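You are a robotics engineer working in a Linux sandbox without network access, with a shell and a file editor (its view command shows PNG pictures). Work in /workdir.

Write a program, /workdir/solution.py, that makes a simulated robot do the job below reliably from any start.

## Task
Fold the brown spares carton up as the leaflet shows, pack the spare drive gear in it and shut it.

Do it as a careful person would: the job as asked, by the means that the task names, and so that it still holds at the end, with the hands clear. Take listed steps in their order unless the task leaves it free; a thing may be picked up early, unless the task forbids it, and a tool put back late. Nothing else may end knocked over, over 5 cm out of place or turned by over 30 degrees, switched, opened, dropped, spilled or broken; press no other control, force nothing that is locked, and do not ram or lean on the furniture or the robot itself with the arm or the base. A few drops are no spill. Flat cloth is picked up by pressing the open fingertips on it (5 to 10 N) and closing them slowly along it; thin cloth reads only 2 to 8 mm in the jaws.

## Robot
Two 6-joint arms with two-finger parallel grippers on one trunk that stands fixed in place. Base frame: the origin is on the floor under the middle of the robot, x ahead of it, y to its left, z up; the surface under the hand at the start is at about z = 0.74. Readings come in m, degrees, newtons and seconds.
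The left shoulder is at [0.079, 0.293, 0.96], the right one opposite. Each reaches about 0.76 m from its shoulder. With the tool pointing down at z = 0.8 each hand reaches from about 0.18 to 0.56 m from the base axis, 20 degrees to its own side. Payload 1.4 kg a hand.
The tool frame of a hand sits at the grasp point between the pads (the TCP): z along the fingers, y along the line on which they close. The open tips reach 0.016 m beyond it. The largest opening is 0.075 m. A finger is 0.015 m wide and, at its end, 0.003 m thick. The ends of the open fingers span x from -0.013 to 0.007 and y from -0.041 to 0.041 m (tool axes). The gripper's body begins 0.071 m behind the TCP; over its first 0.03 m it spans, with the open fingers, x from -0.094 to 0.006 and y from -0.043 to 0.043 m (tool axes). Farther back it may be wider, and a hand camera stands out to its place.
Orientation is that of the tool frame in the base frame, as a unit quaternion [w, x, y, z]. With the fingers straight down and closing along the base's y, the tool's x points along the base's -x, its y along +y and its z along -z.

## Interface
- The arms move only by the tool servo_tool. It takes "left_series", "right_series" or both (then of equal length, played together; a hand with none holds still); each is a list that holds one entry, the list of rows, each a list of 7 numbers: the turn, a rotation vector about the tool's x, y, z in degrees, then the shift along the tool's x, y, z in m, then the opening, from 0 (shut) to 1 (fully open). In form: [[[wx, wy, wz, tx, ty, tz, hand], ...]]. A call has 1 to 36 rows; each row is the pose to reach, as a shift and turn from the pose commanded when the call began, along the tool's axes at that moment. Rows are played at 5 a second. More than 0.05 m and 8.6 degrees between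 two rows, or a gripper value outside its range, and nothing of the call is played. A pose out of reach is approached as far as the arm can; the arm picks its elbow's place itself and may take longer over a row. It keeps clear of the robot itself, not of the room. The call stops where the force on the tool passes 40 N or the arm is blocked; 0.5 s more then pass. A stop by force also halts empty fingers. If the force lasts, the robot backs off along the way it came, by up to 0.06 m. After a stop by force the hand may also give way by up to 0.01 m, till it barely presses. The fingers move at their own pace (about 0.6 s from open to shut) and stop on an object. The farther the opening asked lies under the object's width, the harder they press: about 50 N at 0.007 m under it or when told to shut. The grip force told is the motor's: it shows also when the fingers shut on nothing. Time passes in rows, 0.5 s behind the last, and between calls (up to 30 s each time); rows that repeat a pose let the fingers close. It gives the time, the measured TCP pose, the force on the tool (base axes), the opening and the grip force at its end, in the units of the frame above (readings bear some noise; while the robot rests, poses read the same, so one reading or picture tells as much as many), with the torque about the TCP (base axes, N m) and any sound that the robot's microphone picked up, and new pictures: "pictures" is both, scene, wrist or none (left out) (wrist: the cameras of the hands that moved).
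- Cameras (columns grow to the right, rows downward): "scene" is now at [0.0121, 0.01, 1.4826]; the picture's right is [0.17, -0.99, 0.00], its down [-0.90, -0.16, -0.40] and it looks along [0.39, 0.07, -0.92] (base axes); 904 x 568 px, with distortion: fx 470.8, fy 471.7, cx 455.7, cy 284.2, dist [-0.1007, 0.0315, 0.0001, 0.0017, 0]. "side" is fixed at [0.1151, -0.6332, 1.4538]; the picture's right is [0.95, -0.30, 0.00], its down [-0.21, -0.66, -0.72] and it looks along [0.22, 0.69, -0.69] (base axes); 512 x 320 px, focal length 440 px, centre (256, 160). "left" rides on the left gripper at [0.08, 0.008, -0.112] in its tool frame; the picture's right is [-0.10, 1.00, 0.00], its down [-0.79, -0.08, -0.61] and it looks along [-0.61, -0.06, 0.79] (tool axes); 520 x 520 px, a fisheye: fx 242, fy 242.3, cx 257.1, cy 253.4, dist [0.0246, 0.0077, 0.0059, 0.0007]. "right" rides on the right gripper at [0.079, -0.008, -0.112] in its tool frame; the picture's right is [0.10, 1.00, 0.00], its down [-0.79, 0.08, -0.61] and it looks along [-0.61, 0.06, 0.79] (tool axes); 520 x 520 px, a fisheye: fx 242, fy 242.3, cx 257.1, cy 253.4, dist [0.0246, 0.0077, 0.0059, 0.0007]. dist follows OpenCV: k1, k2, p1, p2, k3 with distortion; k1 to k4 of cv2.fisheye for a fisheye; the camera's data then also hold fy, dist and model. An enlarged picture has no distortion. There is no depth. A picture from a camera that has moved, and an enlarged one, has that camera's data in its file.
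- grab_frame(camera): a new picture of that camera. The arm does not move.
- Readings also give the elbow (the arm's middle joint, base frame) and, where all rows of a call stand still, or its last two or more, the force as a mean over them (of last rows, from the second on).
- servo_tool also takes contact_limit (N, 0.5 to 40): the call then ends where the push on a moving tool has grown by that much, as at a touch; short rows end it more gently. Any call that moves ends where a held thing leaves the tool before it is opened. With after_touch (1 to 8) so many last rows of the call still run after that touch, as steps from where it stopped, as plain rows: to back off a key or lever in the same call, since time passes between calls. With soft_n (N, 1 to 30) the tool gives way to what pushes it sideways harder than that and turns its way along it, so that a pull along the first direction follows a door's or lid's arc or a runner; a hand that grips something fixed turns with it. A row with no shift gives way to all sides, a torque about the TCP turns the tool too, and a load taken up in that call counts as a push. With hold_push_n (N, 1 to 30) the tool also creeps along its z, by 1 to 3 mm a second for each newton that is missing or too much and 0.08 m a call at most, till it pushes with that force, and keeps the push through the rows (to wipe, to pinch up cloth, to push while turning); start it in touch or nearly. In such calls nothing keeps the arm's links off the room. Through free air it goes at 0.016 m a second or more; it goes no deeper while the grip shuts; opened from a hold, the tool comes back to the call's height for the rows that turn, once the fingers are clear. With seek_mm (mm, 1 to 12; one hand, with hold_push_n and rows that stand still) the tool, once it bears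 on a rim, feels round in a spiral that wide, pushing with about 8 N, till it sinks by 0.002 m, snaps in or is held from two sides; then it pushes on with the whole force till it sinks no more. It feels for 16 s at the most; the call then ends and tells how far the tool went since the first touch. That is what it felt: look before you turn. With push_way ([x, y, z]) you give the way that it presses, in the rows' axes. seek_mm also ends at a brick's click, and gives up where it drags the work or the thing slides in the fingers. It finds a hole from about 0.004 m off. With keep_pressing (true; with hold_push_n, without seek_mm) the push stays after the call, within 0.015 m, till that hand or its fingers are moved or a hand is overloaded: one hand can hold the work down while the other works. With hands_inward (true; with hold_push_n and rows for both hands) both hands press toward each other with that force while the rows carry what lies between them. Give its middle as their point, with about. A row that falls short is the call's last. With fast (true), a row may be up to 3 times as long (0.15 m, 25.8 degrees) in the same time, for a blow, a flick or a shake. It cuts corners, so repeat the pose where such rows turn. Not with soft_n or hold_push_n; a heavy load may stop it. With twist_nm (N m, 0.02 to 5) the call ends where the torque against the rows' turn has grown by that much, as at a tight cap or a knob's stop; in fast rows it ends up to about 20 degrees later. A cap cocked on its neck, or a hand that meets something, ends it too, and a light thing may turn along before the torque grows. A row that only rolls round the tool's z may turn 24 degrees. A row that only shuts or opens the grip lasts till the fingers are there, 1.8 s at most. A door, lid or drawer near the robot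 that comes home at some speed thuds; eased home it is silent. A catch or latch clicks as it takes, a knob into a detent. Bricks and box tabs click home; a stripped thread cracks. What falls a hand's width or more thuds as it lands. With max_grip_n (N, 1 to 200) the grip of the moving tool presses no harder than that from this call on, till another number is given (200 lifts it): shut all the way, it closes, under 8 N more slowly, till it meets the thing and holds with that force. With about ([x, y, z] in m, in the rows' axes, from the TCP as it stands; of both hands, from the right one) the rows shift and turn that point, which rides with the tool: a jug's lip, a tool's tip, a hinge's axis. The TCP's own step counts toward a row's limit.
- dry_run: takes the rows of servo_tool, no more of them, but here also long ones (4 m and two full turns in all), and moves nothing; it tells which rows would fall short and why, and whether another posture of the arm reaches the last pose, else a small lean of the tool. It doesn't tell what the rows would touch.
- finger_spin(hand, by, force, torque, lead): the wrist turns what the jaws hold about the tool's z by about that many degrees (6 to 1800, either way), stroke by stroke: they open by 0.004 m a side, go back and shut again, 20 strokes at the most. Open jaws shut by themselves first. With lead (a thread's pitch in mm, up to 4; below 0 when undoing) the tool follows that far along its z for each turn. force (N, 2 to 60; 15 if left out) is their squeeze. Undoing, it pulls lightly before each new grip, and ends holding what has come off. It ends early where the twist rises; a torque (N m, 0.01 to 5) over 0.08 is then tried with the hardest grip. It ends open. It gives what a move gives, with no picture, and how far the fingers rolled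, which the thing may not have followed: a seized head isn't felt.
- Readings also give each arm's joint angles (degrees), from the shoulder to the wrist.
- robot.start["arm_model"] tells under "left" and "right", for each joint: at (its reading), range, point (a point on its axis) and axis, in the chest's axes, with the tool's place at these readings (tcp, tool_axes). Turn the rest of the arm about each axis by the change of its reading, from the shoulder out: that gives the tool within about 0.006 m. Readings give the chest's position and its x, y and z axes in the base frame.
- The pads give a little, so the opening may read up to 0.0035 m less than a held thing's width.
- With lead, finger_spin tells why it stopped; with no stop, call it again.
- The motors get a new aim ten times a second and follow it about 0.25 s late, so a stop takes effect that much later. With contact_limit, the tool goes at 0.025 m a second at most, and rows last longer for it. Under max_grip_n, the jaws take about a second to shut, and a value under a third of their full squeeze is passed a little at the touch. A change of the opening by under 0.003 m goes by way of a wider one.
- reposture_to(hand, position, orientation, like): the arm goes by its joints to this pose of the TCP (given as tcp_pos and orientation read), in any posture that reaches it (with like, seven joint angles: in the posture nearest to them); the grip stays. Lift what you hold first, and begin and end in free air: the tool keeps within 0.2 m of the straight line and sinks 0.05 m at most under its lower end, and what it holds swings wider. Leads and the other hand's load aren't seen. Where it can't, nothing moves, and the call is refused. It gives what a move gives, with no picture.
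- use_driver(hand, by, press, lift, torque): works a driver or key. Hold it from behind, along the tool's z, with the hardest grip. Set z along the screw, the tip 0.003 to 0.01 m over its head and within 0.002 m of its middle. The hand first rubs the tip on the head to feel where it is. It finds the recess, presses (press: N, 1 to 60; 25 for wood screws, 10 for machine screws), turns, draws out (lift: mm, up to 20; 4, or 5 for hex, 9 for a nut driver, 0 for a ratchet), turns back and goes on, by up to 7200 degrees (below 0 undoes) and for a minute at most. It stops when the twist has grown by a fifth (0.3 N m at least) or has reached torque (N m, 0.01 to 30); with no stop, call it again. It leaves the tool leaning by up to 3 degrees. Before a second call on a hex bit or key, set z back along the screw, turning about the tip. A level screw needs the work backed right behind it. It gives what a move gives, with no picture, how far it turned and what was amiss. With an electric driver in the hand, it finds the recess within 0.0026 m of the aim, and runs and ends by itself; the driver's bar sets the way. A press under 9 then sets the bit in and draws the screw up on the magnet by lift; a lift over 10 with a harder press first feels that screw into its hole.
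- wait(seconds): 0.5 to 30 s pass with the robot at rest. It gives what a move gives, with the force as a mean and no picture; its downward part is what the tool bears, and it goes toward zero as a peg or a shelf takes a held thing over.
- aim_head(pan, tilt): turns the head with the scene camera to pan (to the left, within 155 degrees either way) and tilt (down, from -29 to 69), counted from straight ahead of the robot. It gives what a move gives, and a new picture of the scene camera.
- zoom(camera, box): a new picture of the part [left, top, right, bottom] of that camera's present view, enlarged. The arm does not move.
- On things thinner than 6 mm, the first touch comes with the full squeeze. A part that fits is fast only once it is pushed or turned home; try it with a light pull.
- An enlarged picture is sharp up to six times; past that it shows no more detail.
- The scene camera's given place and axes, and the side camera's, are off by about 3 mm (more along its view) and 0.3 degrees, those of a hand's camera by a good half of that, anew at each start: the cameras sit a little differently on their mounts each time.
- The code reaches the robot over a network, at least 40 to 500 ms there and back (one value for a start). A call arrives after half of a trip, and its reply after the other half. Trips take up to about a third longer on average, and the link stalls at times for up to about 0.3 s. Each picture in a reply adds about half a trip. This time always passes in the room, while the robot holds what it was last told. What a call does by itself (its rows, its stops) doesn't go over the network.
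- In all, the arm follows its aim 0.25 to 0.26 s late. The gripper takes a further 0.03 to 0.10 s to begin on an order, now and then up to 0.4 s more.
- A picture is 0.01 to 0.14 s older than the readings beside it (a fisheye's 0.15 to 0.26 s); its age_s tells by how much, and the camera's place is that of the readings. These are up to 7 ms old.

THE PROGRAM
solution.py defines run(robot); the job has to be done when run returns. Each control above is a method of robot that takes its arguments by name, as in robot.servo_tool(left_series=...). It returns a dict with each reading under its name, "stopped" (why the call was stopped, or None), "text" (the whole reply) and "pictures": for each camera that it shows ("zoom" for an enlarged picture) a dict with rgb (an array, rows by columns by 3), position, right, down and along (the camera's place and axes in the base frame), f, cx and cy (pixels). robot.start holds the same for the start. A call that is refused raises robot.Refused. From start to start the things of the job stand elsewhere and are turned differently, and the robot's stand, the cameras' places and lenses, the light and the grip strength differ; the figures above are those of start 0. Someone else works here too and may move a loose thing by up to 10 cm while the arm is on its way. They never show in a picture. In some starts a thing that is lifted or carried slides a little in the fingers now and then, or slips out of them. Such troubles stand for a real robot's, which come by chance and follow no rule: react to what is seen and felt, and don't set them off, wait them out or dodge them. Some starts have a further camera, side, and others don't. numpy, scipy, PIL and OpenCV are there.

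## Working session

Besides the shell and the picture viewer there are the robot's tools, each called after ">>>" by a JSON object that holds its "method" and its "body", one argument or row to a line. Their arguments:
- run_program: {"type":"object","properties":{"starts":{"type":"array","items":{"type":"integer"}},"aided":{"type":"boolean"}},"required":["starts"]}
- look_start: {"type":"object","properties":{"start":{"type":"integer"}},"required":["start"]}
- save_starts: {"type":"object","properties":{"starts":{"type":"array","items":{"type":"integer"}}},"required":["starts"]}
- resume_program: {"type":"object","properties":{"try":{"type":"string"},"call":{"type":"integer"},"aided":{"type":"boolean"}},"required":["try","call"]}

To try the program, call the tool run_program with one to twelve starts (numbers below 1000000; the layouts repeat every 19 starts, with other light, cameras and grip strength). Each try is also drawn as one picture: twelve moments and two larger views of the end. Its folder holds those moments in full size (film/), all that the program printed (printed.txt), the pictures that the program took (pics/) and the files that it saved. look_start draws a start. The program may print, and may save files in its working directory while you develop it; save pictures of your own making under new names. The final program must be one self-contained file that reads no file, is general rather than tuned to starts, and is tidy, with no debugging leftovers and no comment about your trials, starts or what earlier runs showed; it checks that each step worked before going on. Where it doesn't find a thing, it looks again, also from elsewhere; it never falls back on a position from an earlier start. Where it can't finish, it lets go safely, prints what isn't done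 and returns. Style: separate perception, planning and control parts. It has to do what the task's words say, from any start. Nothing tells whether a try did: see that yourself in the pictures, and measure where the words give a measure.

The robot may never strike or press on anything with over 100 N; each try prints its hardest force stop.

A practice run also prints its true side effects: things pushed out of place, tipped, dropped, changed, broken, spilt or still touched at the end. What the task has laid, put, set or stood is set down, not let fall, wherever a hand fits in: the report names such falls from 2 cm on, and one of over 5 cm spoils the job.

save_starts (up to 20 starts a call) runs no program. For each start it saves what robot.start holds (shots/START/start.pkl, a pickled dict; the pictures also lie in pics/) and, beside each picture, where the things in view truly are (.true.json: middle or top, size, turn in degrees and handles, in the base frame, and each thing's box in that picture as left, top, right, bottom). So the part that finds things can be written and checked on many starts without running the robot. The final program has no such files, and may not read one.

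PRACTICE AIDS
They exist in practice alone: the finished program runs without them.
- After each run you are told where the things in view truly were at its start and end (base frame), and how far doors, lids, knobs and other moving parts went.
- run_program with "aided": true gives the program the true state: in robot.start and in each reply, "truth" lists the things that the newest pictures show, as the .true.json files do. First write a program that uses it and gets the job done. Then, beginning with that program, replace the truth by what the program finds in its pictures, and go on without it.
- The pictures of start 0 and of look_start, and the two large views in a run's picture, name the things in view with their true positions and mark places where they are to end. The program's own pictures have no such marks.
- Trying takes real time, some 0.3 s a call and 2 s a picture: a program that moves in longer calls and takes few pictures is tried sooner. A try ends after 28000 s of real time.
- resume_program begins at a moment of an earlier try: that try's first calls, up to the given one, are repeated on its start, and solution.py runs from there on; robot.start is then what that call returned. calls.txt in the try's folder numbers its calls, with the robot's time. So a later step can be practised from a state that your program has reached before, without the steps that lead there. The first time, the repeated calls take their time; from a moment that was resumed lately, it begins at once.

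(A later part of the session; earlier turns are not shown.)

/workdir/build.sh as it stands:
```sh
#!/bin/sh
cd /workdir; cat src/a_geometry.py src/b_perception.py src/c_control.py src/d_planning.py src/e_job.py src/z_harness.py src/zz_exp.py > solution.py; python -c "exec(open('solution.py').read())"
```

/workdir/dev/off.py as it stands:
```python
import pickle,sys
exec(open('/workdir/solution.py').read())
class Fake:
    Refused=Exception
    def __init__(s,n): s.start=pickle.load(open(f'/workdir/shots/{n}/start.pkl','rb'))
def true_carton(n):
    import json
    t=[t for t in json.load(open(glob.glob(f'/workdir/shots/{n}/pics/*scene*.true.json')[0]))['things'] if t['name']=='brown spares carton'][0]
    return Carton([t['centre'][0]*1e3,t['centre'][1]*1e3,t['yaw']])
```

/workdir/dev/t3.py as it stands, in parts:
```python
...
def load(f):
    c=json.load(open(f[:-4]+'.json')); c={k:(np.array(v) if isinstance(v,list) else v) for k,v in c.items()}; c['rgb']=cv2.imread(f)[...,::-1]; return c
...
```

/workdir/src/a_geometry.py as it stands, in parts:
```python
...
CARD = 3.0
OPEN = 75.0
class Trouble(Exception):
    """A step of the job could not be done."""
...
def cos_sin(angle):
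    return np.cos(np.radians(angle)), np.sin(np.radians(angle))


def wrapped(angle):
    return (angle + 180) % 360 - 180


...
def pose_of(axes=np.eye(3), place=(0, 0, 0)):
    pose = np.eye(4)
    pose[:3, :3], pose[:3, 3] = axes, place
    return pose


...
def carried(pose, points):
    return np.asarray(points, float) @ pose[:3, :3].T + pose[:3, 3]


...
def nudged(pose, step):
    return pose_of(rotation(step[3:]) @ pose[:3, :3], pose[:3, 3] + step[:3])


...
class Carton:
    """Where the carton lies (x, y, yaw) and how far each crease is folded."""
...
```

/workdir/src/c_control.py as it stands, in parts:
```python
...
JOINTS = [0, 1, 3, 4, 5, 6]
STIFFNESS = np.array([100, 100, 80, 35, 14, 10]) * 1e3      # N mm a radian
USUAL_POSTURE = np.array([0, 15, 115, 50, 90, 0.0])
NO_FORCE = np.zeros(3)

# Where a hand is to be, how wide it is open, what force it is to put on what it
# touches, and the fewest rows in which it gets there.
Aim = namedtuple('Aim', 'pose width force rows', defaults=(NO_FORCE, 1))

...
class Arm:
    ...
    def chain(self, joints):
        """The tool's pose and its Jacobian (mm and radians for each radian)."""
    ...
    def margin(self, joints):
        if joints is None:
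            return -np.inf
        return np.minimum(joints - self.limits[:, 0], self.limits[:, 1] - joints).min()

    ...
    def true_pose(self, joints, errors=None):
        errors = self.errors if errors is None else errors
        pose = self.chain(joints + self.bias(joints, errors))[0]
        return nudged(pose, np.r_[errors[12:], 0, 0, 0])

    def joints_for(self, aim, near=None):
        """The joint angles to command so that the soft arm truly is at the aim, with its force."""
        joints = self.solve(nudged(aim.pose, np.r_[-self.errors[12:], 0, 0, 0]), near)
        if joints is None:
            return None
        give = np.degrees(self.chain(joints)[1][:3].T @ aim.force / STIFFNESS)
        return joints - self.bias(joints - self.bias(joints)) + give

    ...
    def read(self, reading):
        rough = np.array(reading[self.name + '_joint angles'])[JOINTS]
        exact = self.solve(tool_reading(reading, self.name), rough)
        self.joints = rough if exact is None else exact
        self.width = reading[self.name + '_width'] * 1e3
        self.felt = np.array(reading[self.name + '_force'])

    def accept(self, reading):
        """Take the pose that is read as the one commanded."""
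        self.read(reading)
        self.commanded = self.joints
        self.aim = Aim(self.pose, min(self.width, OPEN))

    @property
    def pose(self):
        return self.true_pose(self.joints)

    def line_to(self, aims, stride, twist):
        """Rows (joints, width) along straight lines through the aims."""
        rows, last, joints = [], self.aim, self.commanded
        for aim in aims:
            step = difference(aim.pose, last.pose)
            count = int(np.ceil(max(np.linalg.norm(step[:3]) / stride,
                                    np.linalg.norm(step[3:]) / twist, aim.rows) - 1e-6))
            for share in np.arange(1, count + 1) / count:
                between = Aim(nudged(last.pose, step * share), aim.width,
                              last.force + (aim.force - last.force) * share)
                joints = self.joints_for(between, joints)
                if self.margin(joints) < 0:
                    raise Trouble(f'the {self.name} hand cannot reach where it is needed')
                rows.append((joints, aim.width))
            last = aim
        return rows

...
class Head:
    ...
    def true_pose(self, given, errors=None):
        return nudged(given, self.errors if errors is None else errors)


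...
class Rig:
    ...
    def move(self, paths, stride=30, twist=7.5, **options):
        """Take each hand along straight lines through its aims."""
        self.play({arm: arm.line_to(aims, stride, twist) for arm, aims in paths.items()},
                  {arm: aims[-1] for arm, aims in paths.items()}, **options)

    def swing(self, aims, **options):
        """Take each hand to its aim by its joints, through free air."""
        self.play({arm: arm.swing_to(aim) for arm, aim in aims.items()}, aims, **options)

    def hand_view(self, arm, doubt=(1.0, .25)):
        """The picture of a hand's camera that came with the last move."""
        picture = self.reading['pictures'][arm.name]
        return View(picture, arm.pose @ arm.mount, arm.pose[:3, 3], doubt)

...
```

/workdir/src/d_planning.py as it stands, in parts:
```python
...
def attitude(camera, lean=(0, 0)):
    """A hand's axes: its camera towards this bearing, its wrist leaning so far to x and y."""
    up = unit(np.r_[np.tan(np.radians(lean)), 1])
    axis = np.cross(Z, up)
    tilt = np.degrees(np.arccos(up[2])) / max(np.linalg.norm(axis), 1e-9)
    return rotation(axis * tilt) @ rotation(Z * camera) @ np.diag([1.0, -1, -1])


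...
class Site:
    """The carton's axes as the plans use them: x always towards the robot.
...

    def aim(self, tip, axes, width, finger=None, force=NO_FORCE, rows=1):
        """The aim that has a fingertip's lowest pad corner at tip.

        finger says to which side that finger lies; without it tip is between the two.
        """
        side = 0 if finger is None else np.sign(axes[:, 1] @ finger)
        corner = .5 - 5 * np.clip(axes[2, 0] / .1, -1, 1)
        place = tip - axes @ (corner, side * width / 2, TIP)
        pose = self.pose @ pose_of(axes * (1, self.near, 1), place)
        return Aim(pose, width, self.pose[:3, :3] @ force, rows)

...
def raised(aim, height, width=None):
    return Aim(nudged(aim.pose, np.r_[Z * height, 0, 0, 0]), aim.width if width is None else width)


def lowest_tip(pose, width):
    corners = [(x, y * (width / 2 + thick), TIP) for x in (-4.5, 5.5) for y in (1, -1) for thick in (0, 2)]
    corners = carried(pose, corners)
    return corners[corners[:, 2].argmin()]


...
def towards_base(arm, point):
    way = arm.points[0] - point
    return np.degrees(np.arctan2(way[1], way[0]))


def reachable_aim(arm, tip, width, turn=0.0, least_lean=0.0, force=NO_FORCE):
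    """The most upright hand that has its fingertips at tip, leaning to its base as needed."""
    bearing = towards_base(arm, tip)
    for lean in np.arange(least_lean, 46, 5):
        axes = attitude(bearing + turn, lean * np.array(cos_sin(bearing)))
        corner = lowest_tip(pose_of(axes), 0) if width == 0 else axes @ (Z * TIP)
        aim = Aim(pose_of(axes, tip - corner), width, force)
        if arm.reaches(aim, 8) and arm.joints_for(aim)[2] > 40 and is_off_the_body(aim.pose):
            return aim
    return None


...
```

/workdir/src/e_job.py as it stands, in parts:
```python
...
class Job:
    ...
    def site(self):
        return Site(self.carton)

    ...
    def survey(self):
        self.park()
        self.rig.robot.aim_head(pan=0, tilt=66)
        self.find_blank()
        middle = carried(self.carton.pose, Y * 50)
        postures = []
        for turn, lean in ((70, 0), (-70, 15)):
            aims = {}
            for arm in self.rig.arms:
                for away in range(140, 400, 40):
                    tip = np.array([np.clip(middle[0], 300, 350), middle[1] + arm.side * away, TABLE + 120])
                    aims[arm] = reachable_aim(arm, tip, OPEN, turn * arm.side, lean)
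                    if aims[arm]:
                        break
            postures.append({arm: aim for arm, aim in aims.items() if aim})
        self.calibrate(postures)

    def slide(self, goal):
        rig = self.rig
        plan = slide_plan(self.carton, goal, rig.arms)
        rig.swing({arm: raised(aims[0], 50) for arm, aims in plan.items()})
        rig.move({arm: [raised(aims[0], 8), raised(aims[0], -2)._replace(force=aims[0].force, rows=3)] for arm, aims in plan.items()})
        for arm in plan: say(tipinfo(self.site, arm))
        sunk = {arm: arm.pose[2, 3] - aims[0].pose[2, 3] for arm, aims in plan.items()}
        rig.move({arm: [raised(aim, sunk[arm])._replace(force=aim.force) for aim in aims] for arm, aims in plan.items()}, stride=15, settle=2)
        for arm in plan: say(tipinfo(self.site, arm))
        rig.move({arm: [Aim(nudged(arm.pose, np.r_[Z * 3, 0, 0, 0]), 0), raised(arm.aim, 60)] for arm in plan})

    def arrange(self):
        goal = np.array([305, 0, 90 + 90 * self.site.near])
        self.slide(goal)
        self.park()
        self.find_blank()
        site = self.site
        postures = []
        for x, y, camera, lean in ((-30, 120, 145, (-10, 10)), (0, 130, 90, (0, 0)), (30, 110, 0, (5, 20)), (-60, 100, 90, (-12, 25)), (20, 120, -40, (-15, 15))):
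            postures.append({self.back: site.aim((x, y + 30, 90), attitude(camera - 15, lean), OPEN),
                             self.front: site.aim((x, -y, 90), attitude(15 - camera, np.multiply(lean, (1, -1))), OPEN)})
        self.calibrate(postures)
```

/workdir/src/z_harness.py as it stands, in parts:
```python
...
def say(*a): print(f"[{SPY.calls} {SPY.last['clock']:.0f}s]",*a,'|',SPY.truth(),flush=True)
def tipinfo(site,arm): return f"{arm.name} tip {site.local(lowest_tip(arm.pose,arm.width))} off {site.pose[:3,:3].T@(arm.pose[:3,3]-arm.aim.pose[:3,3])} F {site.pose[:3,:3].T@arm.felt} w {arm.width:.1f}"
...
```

>>> {"method": "resume_program", "body": {
  "try": "017_start13",
  "call": 19,
  "aided": true
}}

```text
start 13: the program ran to its end; ended at 102 s after 32 calls; force stops 0; side effects: none; picture: runs/018_start13/film.png
truly, at the start (base frame, m): brown spares carton middle [0.319, -0.048, 0.741], turned -177.0 degrees; spare drive gear middle [0.301, 0.349, 0.759], turned 88.0 degrees; brown spares carton inside top [0.319, -0.05, 0.743], turned -177.0 degrees; brown spares carton right side middle [0.215, -0.054, 0.741], turned to -0.0 degrees (shut 90.0, open 0.0); brown spares carton back wall middle [0.323, -0.137, 0.741], turned to -0.0 degrees (shut 90.0, open 0.0); brown spares carton right back ear middle [0.22, -0.141, 0.741], turned to 0.0 degrees (shut 90.0, open 0.0); brown spares carton front wall middle [0.314, 0.041, 0.741], turned to -0.0 degrees (shut 90.0, open 0.0); brown spares carton right front ear middle [0.211, 0.034, 0.741], turned to -0.0 degrees (shut 90.0, open 0.0); brown spares carton wall top middle [0.313, 0.072, 0.741], turned to -0.0 degrees (shut 90.0, open 0.0); brown spares carton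 inner wall middle [0.311, 0.102, 0.741], turned to -0.0 degrees (shut 90.0, open 0.0); brown spares carton left side middle [0.423, -0.043, 0.741], turned to -0.0 degrees (shut 90.0, open 0.0); brown spares carton lid middle [0.328, -0.221, 0.741], turned to -0.0 degrees (shut 90.0, open 0.0); brown spares carton left back ear middle [0.427, -0.13, 0.741], turned to 0.0 degrees (shut 90.0, open 0.0); brown spares carton right lid wing middle [0.236, -0.229, 0.741], turned to 0.0 degrees (shut 90.0, open 0.0); brown spares carton left front ear middle [0.418, 0.045, 0.741], turned to -0.0 degrees (shut 90.0, open 0.0); brown spares carton left lid wing middle [0.42, -0.219, 0.741], turned to 0.0 degrees (shut 90.0, open 0.0)
truly, at the end (base frame, m): brown spares carton middle [0.317, -0.038, 0.742], turned -178.0 degrees; spare drive gear middle [0.301, 0.349, 0.759], turned 88.0 degrees; brown spares carton inside top [0.317, -0.04, 0.743], turned -178.0 degrees; brown spares carton front wall middle [0.314, 0.051, 0.742], turned to 0.1 degrees (shut 90.0, open 0.0); brown spares carton right front ear middle [0.21, 0.046, 0.742], turned to 0.2 degrees (shut 90.0, open 0.0); brown spares carton wall top middle [0.313, 0.082, 0.742], turned to 0.5 degrees (shut 90.0, open 0.0); brown spares carton right side middle [0.213, -0.041, 0.742], turned to 0.1 degrees (shut 90.0, open 0.0); brown spares carton inner wall middle [0.312, 0.112, 0.742], turned to -0.0 degrees (shut 90.0, open 0.0); brown spares carton left front ear middle [0.418, 0.052, 0.742], turned to 0.1 degrees (shut 90.0, open 0.0); brown spares carton right back ear middle [0.215, -0.129, 0.742], turned to 0.1 degrees (shut 90.0, open 0.0); brown spares carton back wall middle [0.319, -0.128, 0.741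], turned to -0.0 degrees (shut 90.0, open 0.0); brown spares carton left side middle [0.421, -0.035, 0.742], turned to 0.1 degrees (shut 90.0, open 0.0); brown spares carton lid flap middle [0.324, -0.291, 0.742], turned to 0.0 degrees (shut 90.0, open 0.0); brown spares carton left back ear middle [0.423, -0.123, 0.742], turned to 0.1 degrees (shut 90.0, open 0.0); brown spares carton lid middle [0.322, -0.211, 0.742], turned to 0.2 degrees (shut 90.0, open 0.0); brown spares carton right lid wing middle [0.23, -0.217, 0.742], turned to 0.3 degrees (shut 90.0, open 0.0)
truly, parts that move: brown spares carton right side turns from 90 (shut) to 0 (open) degrees: -0 at the start, -0 to 0.1 on the way, 0.1 at the end; brown spares carton back wall turns from 90 (shut) to 0 (open) degrees: -0 at the start, -0.3 to 0.1 on the way, -0 at the end; brown spares carton right back ear turns from 90 (shut) to 0 (open) degrees: 0 at the start, 0 to 0.1 on the way, 0.1 at the end; brown spares carton front wall turns from 90 (shut) to 0 (open) degrees: -0 at the start, -0.1 to 0.1 on the way, 0.1 at the end; brown spares carton right front ear turns from 90 (shut) to 0 (open) degrees: -0 at the start, -0 to 0.2 on the way, 0.2 at the end; brown spares carton wall top turns from 90 (shut) to 0 (open) degrees: -0 at the start, -0 to 0.5 on the way, 0.5 at the end; brown spares carton inner wall turns from 90 (shut) to 0 (open) degrees: -0 at the start, -0 to -0 on the way, -0 at the end; brown spares carton left side turns from 90 (shut) to 0 (open) degrees: -0 at the start, -0 to 0.1 on the way, 0.1 at the end
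resumed /workdir/state/55.0_0.294_-0.186.pkl [ 0.   0.2  0.1  0.  -0.2  0.1 -0.1]
(0, 0, 8) right tip [-1.1 42.9  7.8] off [0.5 1.8 0. ] F [ 0.6 -0.2  1.9] w 0.0
(0, 0, 4) right tip [-1.  42.6  4.8] off [0.7 1.6 1. ] F [ 0.5 -1.3  1.7] w 0.0
(0, 0, 2) right tip [-0.8 42.5  4.3] off [0.8 1.5 2.6] F [1.4 0.7 3.4] w 0.0
(0, 0, 0) right tip [-0.5 42.3  3.3] off [1.1 1.3 3.5] F [2.1 1.3 9.8] w 0.0
(0, 0, -2) right tip [-0.6 42.9  2.7] off [1.  1.9 4.9] F [ 1.7  1.6 14.1] w 0.0
(0, 0, -4) right tip [ 0.1 42.5  2.1] off [1.6 1.5 6.3] F [ 2.2  2.5 19.3] w 0.0
(0, 0, -7) right tip [ 0.4 42.5  1.6] off [2.  1.5 8.8] F [ 0.4  2.4 23.9] w 0.0
(10, 0, -7) right tip [ 1.9 42.1  1.6] off [-6.   1.1  8.8] F [-2.1  3.2 25.3] w 0.0
(20, 0, -7) right tip [ 3.9 42.6  0.9] off [-13.5   1.5   8.1] F [-3.4  4.3 25.4] w 0.0
(-10, 0, -7) right tip [-0.6 42.9  1.4] off [10.3  1.9  8.6] F [ 2.2  2.6 26.5] w 0.0
(-20, 0, -7) right tip [-2.  43.8  1.5] off [18.4  2.8  8.6] F [ 3.2  2.7 23.6] w 0.0
(0, 0, -7) right tip [ 0.8 42.1  1.6] off [2.2 1.1 8.8] F [-1.3  2.3 25.3] w 0.0
(0, 10, -7) right tip [-0.1 44.   1.7] off [ 1.4 -6.5  9. ] F [-0.8 -0.5 22.6] w 0.0
(0, 20, -7) right tip [-0.8 45.3  1.9] off [  0.6 -14.4   9.2] F [-0.4 -3.4 20.8] w 0.0
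(0, -10, -7) right tip [ 0.9 40.8  1.4] off [2.5 9.3 8.5] F [ 0.2  5.5 28.5] w 0.0
(0, -20, -7) right tip [ 0.9 40.3  1.5] off [ 2.6 18.1  8.6] F [ 0.3  7.8 29.1] w 0.0
(0, 0, -7) right tip [ 0.7 42.1  1.5] off [2.3 1.1 8.8] F [-1.5  0.4 23.5] w 0.0
(0, 0, -3) right tip [ 0.3 42.1  2.3] off [1.9 1.2 5.6] F [-0.6  1.2 20. ] w 0.0
(0, 0, 0) right tip [ 0.1 41.8  3.2] off [1.6 0.8 3.5] F [ 1.8  2.4 11.4] w 0.0
(0, 0, 3) right tip [-0.1 41.6  3.8] off [1.5 0.7 1. ] F [-0.9 -0.3  5.6] w 0.0
(0, 0, 20) right tip [ 0.4 41.1 18.4] off [ 2.   0.2 -1.3] F [-0.9  0.8 -1.1] w 0.0
0 0 short: row 5, 6, 7, 8 (row 5: the arm would meet the robot's body; short by 0.012 m and 0.0 degrees; no clear 
10 0 short: row 3, 4, 5, 6, 7, 8 (row 3: the arm would meet the robot's body; short by 0.007 m and 0.0 degrees; no 
0 -20 short: row 5, 6, 7, 8 (row 5: the arm would meet the robot's body; short by 0.012 m and 0.0 degrees; no clear 
10 -20 short: row 3, 4, 5, 6, 7, 8 (row 3: the arm would meet the robot's body; short by 0.008 m and 0.0 degrees; no 
  cpu 0.2
[51 102s] CHECKPOINT after exp call 51 | [317. -38. 742.] -178.0 t0
```

```bash
cd /workdir; cat > dev/t4.py <<'EOF'
import pickle,sys,numpy as np
np.set_printoptions(precision=2,suppress=True,linewidth=200)
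L=pickle.load(open(sys.argv[1],'rb'))
D=[];T=[]
for n,mv,qc,q,J,F,M in L:
    if n=='right' and mv:
        tau=J.T@np.r_[F,M*1e3]/1e3; D.append(q-qc);T.append(tau); print(q-qc,tau,F,M)
D=np.radians(D);T=np.array(T)
for j in range(6):
    a=np.polyfit(D[:,j],T[:,j],1); print(j,a,np.std(T[:,j]-np.polyval(a,D[:,j])))
print(q)
EOF
python dev/t4.py runs/018_start13/log.pkl
```

```text
[ 0.02 -0.07  0.11  0.14  0.07  0.29] [ 0.16  0.46  1.28  0.82 -0.1   0.1 ] [-2.8 -1.8  0.4] [ 0.01  0.03 -0.02]
[-0.2  -0.06  0.1   0.25  0.03  0.07] [ 0.2  -0.51 -0.17  0.11 -0.14  0.04] [-0.6  0.2  1.9] [-0.01  0.04  0.01]
[-0.13 -0.28  0.17  0.3   0.06  0.05] [ 0.47 -0.6  -0.46 -0.08 -0.25  0.04] [-0.5  1.3  1.7] [-0.02  0.02  0.02]
[-0.11 -0.46  0.    0.75  0.04  0.07] [ 0.14 -0.75  0.06  0.4  -0.14  0.07] [-1.4 -0.7  3.4] [-0.01  0.04  0.  ]
[-0.07 -0.4  -0.4   1.43 -0.01  0.07] [ 0.16 -2.65 -0.71  0.58 -0.17  0.05] [-2.1 -1.4  9.8] [-0.05 -0.04  0.04]
[-0.18 -0.66 -0.38  1.69 -0.03  0.06] [-0.04 -4.02 -1.49  0.58 -0.14  0.09] [-1.7 -1.7 14.1] [-0.1  -0.03  0.01]
[-0.07 -0.87 -0.47  2.08 -0.01  0.22] [-0.15 -5.42 -1.96  0.88 -0.16  0.1 ] [-2.1 -2.6 19.3] [-0.17  0.03  0.04]
[-0.1  -1.32 -0.45  2.5  -0.12  0.3 ] [-0.5  -7.11 -3.34  0.57 -0.06  0.08] [-0.3 -2.4 23.9] [-0.24  0.08  0.04]
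[-0.26 -1.33 -0.65  1.36  1.03 -0.09] [-1.3  -7.85 -4.32  0.04  0.28 -0.  ] [ 2.2 -3.1 25.3] [-0.17  0.12 -0.01]
[-0.41 -1.39 -0.46 -0.16  2.33 -0.68] [-1.89 -7.91 -4.55 -0.23  0.66 -0.09] [ 3.5 -4.2 25.4] [-0.15  0.09 -0.04]
[-0.01 -1.24 -0.23  3.66 -1.36  0.84] [-0.22 -7.68 -3.05  1.11 -0.37  0.23] [-2.1 -2.7 26.5] [-0.2   0.07  0.  ]
[ 0.16 -1.22  0.06  4.76 -2.21  1.39] [-0.04 -6.63 -2.15  1.41 -0.47  0.28] [-3.1 -2.8 23.6] [-0.15  0.05 -0.01]
[-0.23 -1.19 -0.64  2.72 -0.5   0.45] [-0.91 -7.78 -4.1   0.32 -0.02  0.11] [ 1.4 -2.3 25.3] [-0.22  0.18 -0.01]
[ 0.08 -1.19 -0.59  1.34 -1.67  1.15] [-0.09 -7.16 -4.22 -0.11 -0.44  0.22] [ 0.8  0.5 22.6] [-0.22  0.16 -0.04]
[ 0.02 -1.06 -0.59  0.01 -3.93  1.34] [ 0.74 -6.87 -4.53 -0.54 -0.96  0.33] [ 0.3  3.4 20.8] [-0.17  0.13 -0.07]
[-0.33 -1.55 -0.01  3.2   1.35 -0.02] [-1.41 -8.27 -3.38  1.08  0.34  0.05] [ 0.  -5.5 28.5] [-0.2   0.11 -0.01]
[-0.49 -1.58 -0.01  4.63  3.17 -0.53] [-1.95 -8.18 -2.75  1.6   0.76 -0.05] [-0.1 -7.8 29.1] [-0.19  0.08  0.01]
[-0.01 -1.48 -0.16  2.1  -0.07  0.51] [-0.49 -7.44 -4.32 -0.01 -0.07  0.15] [ 1.5 -0.4 23.5] [-0.32  0.12 -0.05]
[-0.17 -0.91 -0.12  1.48 -0.3   0.43] [-0.46 -6.22 -3.34  0.15 -0.06  0.1 ] [ 0.6 -1.2 20. ] [-0.19  0.04 -0.02]
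[-0.08 -0.58 -0.04  0.94 -0.17  0.47] [-0.29 -3.06 -0.81  0.69 -0.15  0.13] [-1.7 -2.5 11.4] [ 0.03  0.07 -0.04]
[-0.12 -0.25  0.17  0.28 -0.27  0.45] [-0.18 -1.96 -1.38 -0.22 -0.02  0.05] [0.9 0.3 5.6] [-0.03  0.   -0.05]
[ 0.03 -0.01  0.46 -0.4  -0.25  0.25] [-0.45  0.33  0.14 -0.03  0.18 -0.01] [ 0.9 -0.8 -1.1] [ 0.03  0.04 -0.04]
[ 0.02 -0.05  0.13 -0.15 -0.15 -0.1 ] [-0.03 -0.33 -1.18 -0.83 -0.01  0.06] [ 2.8 -1.8  0.5] [-0.03 -0.03 -0.02]
0 [193.28   0.02] 0.4428133645383413
1 [333.6    0.18] 0.7061924343537167
2 [227.68  -1.52] 1.2278037325081637
3 [18.75 -0.14] 0.3596268991982154
4 [13.93 -0.04] 0.10884414299457677
5 [10.48  0.04] 0.03259298470796559
[-34.57   6.26 113.86  58.1   90.13  13.1 ]
```

```bash
cd /workdir; python - <<'EOF'
s=open('src/c_control.py').read()
s=s.replace("np.array([100, 100, 80, 35, 14, 10])","np.array([250, 330, 330, 20, 14, 10])")
s=s.replace("NO_FORCE = np.zeros(3)","NO_LOAD = np.zeros(6)")
s=s.replace("""# Where a hand is to be, how wide it is open, what force it is to put on what it
# touches, and the fewest rows in which it gets there.
Aim = namedtuple('Aim', 'pose width force rows', defaults=(NO_FORCE, 1))""","""# Where a hand is to be, how wide it is open, what force and torque it is to put on
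# what it touches, and the fewest rows in which it gets there.
Aim = namedtuple('Aim', 'pose width load rows', defaults=(NO_LOAD, 1))""")
s=s.replace("self.chain(joints)[1][:3].T @ aim.force","self.chain(joints)[1].T @ aim.load")
s=s.replace("last.force + (aim.force - last.force) * share","last.load + (aim.load - last.load) * share")
s=s.replace("with its force.","with its load.")
s=s.replace("""    def hand_view(""","""    def feel_for(self, aims):
        \"\"\"Lower fingertips to aims that lie on a surface, and take its height as they find it.\"\"\"
        self.move({arm: [raised(aim, 7)] for arm, aim in aims.items()})
        free = {arm: arm.felt[2] for arm in aims}
        for depth in (2.5, 5.5, 8.5, 12):
            self.move({arm: [raised(aims[arm], -depth)] for arm in free}, stride=6)
            for arm in list(free):
                push = arm.felt[2] - free[arm]
                above = lowest_tip(arm.pose, arm.width)[2] - lowest_tip(aims[arm].pose, aims[arm].width)[2]
                if push > 3 and above > 1 - depth:
                    arm.correct(-Z * (above + SINK * push))
                    print('   touch', arm.name, round(above + SINK * push, 1), round(push, 1))
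                    del free[arm]
            if not free:
                return
        raise Trouble('the table is not where it was seen')

    def hand_view(""")
s=s.replace("""    @property
    def pose(self):
        return self.true_pose(self.joints)
""","""    @property
    def pose(self):
        return self.true_pose(self.joints)

    def correct(self, shift):
        \"\"\"Take in that the hand truly is this far from where it was thought to be.\"\"\"
        self.errors[12:] += shift
        self.aim = self.aim._replace(pose=nudged(self.aim.pose, np.r_[shift, 0, 0, 0]))
""")
s=s.replace("USUAL_POSTURE = ","SINK = .07                                                  # mm a newton, unseen by the motors\nUSUAL_POSTURE = ",1)
open('src/c_control.py','w').write(s)
s=open('src/d_planning.py').read()
s=s.replace("force=NO_FORCE, rows=1","force=(0, 0, 0), rows=1")
s=s.replace("return Aim(pose, width, self.pose[:3, :3] @ force, rows)","force = self.pose[:3, :3] @ force\n        return Aim(pose, width, np.r_[force, np.cross(carried(self.pose, tip) - pose[:3, 3], force)], rows)")
i=s.index('def reachable_aim'); 
s=s[:i]+'''def hovering_aim(arm, place, turn, least_lean):
    """The most upright open hand at this place, leaning towards its base as far as needed."""
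    bearing = towards_base(arm, place)
    for lean in np.arange(least_lean, 46, 5):
        aim = Aim(pose_of(attitude(bearing + turn, lean * np.array(cos_sin(bearing))), place), OPEN)
        if is_possible(arm, aim):
            return aim
    return None


def is_possible(arm, aim):
    """Whether the arm reaches the aim at ease and clear of the robot's body."""
    joints = arm.joints_for(aim)
    hand = carried(aim.pose, [(x, y, -85) for x in (-60, 10) for y in (-42, 42)] + [(95, 0, -115)])
    return arm.margin(joints) > 5 and joints[2] > 35 and hand[:, 0].min() > 192


# Opposite edges of the blank, (x, y in front, y behind), that two hands can take it between.
GRIP_EDGES = ((0, -175.5, 275.3), (103, -117.3, 117.3), (-103, -117.3, 117.3))


def edge_grip(place, edges, end, lean, gap=0.0, force=(0, 0, 0)):
    """The aim that has a pad at the blank's front (end -1) or back (end 1) edge."""
    tip = (edges[0], edges[1 + (end > 0)] + end * gap, 0)
    return Site(Carton(place)).aim(tip, attitude(0, (lean[0], end * lean[1])), 45, end * Y, force)


def slide_plan(place, goal, arms, choices=GRIP_EDGES):
    """How to slide the blank to the goal, or as far as can be: its places, the edges and the leans."""
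    step = np.r_[goal[:2] - place[:2], wrapped(goal[2] - place[2])]
    leans = ((0, 10), (-12, 10), (10, 15), (20, 20), (28, 25))
    for share in (1, .75, .5, .3):
        places = [place + step * share * part for part in np.linspace(0, 1, 6)]
        for edges in choices:
            chosen = {end: [next((lean for lean in leans if is_possible(arm, edge_grip(at, edges, end, lean))), None)
                            for at in (places[0], places[-1])] for end, arm in arms.items()}
            if all(map(all, chosen.values())):
                return places, edges, {end: np.linspace(*pair, 6) for end, pair in chosen.items()}
    raise Trouble('the blank lies where the hands cannot take it')


class Hinge:
    """A place along a crease, in the site's axes, for fingers that fold its panel."""

    def __init__(self, point, way, up=Z):
        self.point, self.way, self.up = np.array(point, float), way, up

    def axes(self, angle):
        """The way along the panel and the way that it is folded on, at this angle."""
        cos, sin = cos_sin(angle)
        return cos * self.way + sin * self.up, cos * self.up - sin * self.way

    def outside(self, angle, radius, clear=0.0):
        along, onward = self.axes(angle)
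        return self.point + along * radius - onward * (CARD / 2 + clear)


'''
open('src/d_planning.py','w').write(s)
s=open('src/e_job.py').read()
s=s.replace("reachable_aim(arm, tip, OPEN, turn * arm.side, lean)","hovering_aim(arm, tip, turn * arm.side, lean)")
i=s.index('    def slide('); j=s.index('    def arrange')
s=s[:i]+'''    def slide(self, goal, choices=GRIP_EDGES):
        """Take the blank between the two hands' pads and slide it towards the goal."""
        rig, arms = self.rig, {-1: self.front, 1: self.back}
        places, edges, leans = slide_plan(self.carton.place, goal, arms, choices)

        def grips(i, gap=0.0, squeeze=0.0, press=0.0):
            return {arm: edge_grip(places[i], edges, end, leans[end][i], gap, (0, -end * squeeze, -press))
                    for end, arm in arms.items()}

        rig.swing({arm: raised(aim, 55) for arm, aim in grips(0, 9).items()})
        rig.feel_for(grips(0, 9))
        path = [grips(0, 9, 0, 1), grips(0, 0, 2, 2)] + [grips(i, 0, 3.5, 3) for i in range(len(places))]
        rig.move({arm: [aims[arm] for aims in path] for arm in arms.values()}, stride=12)
        for arm in arms.values(): say(tipinfo(Site(Carton(places[-1])), arm))
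        path = [grips(-1, 0, 3, 0), grips(-1, 0, 0, 0), grips(-1, 10)]
        rig.move({arm: [aims[arm]._replace(rows=2) for aims in path] + [raised(path[-1][arm], 55)] for arm in arms.values()})
        self.carton.place = places[-1]

'''+s[j:]
open('src/e_job.py','w').write(s)
EOF
cat > src/zz_exp.py <<'EOF'
STAGES=['survey','arrange']
EOF
./build.sh; cat > dev/t2.py <<'EOF'
exec(open('/workdir/dev/off.py').read())
for n in range(19):
    job=Job(Fake(n)); job.carton=C=true_carton(n); t=time.time()
    try:
        for k in range(3):
            goal=np.array([300,0,90+90*job.site.near]); places,edges,leans=slide_plan(C.place,goal,{-1:job.front,1:job.back}); C.place=places[-1]
            print(n,places[0],places[-1],edges,[(v[0],v[-1]) for v in leans.values()],round(time.time()-t,1))
            if np.abs(places[-1][:2]-goal[:2]).max()<1: break
    except Trouble as e: print(n,e)
EOF
python dev/t2.py
```

```text
0 [ 260.   -2. -152.] [ 300.    0. -180.] (-103, -117.3, 117.3) [(array([ 0., 10.]), array([ 0., 10.])), (array([ 0., 10.]), array([ 0., 10.]))] 0.0
1 [ 362. -127.  160.] [300.   0. 180.] (0, -175.5, 275.3) [(array([ 0., 10.]), array([ 0., 10.])), (array([-12.,  10.]), array([ 0., 10.]))] 0.0
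2 [ 419. -180.  171.] [300.   0. 180.] (0, -175.5, 275.3) [(array([ 0., 10.]), array([ 0., 10.])), (array([ 0., 10.]), array([ 0., 10.]))] 0.0
3 the blank lies where the hands cannot take it
4 [289. -92. 165.] [300.   0. 180.] (-103, -117.3, 117.3) [(array([ 0., 10.]), array([ 0., 10.])), (array([ 0., 10.]), array([ 0., 10.]))] 0.1
5 [ 300. -204. -176.] [ 300.    0. -180.] (0, -175.5, 275.3) [(array([ 0., 10.]), array([ 0., 10.])), (array([ 0., 10.]), array([ 0., 10.]))] 0.0
6 [ 318. -170. -164.] [ 300.    0. -180.] (0, -175.5, 275.3) [(array([-12.,  10.]), array([ 0., 10.])), (array([ 0., 10.]), array([ 0., 10.]))] 0.0
7 [ 403. -136. -160.] [ 300.    0. -180.] (0, -175.5, 275.3) [(array([ 0., 10.]), array([ 0., 10.])), (array([ 0., 10.]), array([ 0., 10.]))] 0.0
8 [ 360.   -5. -156.] [ 300.    0. -180.] (0, -175.5, 275.3) [(array([ 0., 10.]), array([ 0., 10.])), (array([ 0., 10.]), array([ 0., 10.]))] 0.0
9 [ 338.  -97. -171.] [ 300.    0. -180.] (0, -175.5, 275.3) [(array([ 0., 10.]), array([ 0., 10.])), (array([ 0., 10.]), array([ 0., 10.]))] 0.0
10 [ 405. -114. -167.] [ 300.    0. -180.] (0, -175.5, 275.3) [(array([ 0., 10.]), array([ 0., 10.])), (array([ 0., 10.]), array([ 0., 10.]))] 0.0
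11 [ 333. -169. -174.] [ 300.    0. -180.] (0, -175.5, 275.3) [(array([ 0., 10.]), array([ 0., 10.])), (array([ 0., 10.]), array([ 0., 10.]))] 0.0
12 [431. -55. 166.] [300.   0. 180.] (0, -175.5, 275.3) [(array([ 0., 10.]), array([ 0., 10.])), (array([ 0., 10.]), array([ 0., 10.]))] 0.0
13 [ 319.  -48. -177.] [ 300.    0. -180.] (0, -175.5, 275.3) [(array([ 0., 10.]), array([ 0., 10.])), (array([ 0., 10.]), array([ 0., 10.]))] 0.0
14 [ 383.  -90. -141.] [ 300.    0. -180.] (0, -175.5, 275.3) [(array([ 0., 10.]), array([ 0., 10.])), (array([20., 20.]), array([ 0., 10.]))] 0.0
15 [251. -80. 161.] [300.   0. 180.] (-103, -117.3, 117.3) [(array([ 0., 10.]), array([ 0., 10.])), (array([ 0., 10.]), array([ 0., 10.]))] 0.1
16 [ 395. -248.   28.] [300.   0.   0.] (0, -175.5, 275.3) [(array([ 0., 10.]), array([ 0., 10.])), (array([-12.,  10.]), array([ 0., 10.]))] 0.0
17 [ 334. -105. -175.] [ 300.    0. -180.] (0, -175.5, 275.3) [(array([ 0., 10.]), array([ 0., 10.])), (array([ 0., 10.]), array([ 0., 10.]))] 0.0
18 [304. -43. 147.] [300.   0. 180.] (-103, -117.3, 117.3) [(array([10., 15.]), array([ 0., 10.])), (array([ 0., 10.]), array([ 0., 10.]))] 0.1
```

```bash
cd /workdir && ls && ls runs | tail -5 && wc -l src/* && cat build.sh
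```

```text
build.sh
dev
geo.py
mont.py
ov.py
pics
prof.py
runs
shots
solution.py
src
start0
state
top.py
016_start17
016_start8
017_start13
017_start8
018_start13
  172 src/a_geometry.py
  226 src/b_perception.py
  303 src/c_control.py
  123 src/d_planning.py
  109 src/e_job.py
   59 src/z_harness.py
    1 src/zz_exp.py
  993 total
#!/bin/sh
cd /workdir; cat src/a_geometry.py src/b_perception.py src/c_control.py src/d_planning.py src/e_job.py src/z_harness.py src/zz_exp.py > solution.py; python -c "exec(open('solution.py').read())"
```

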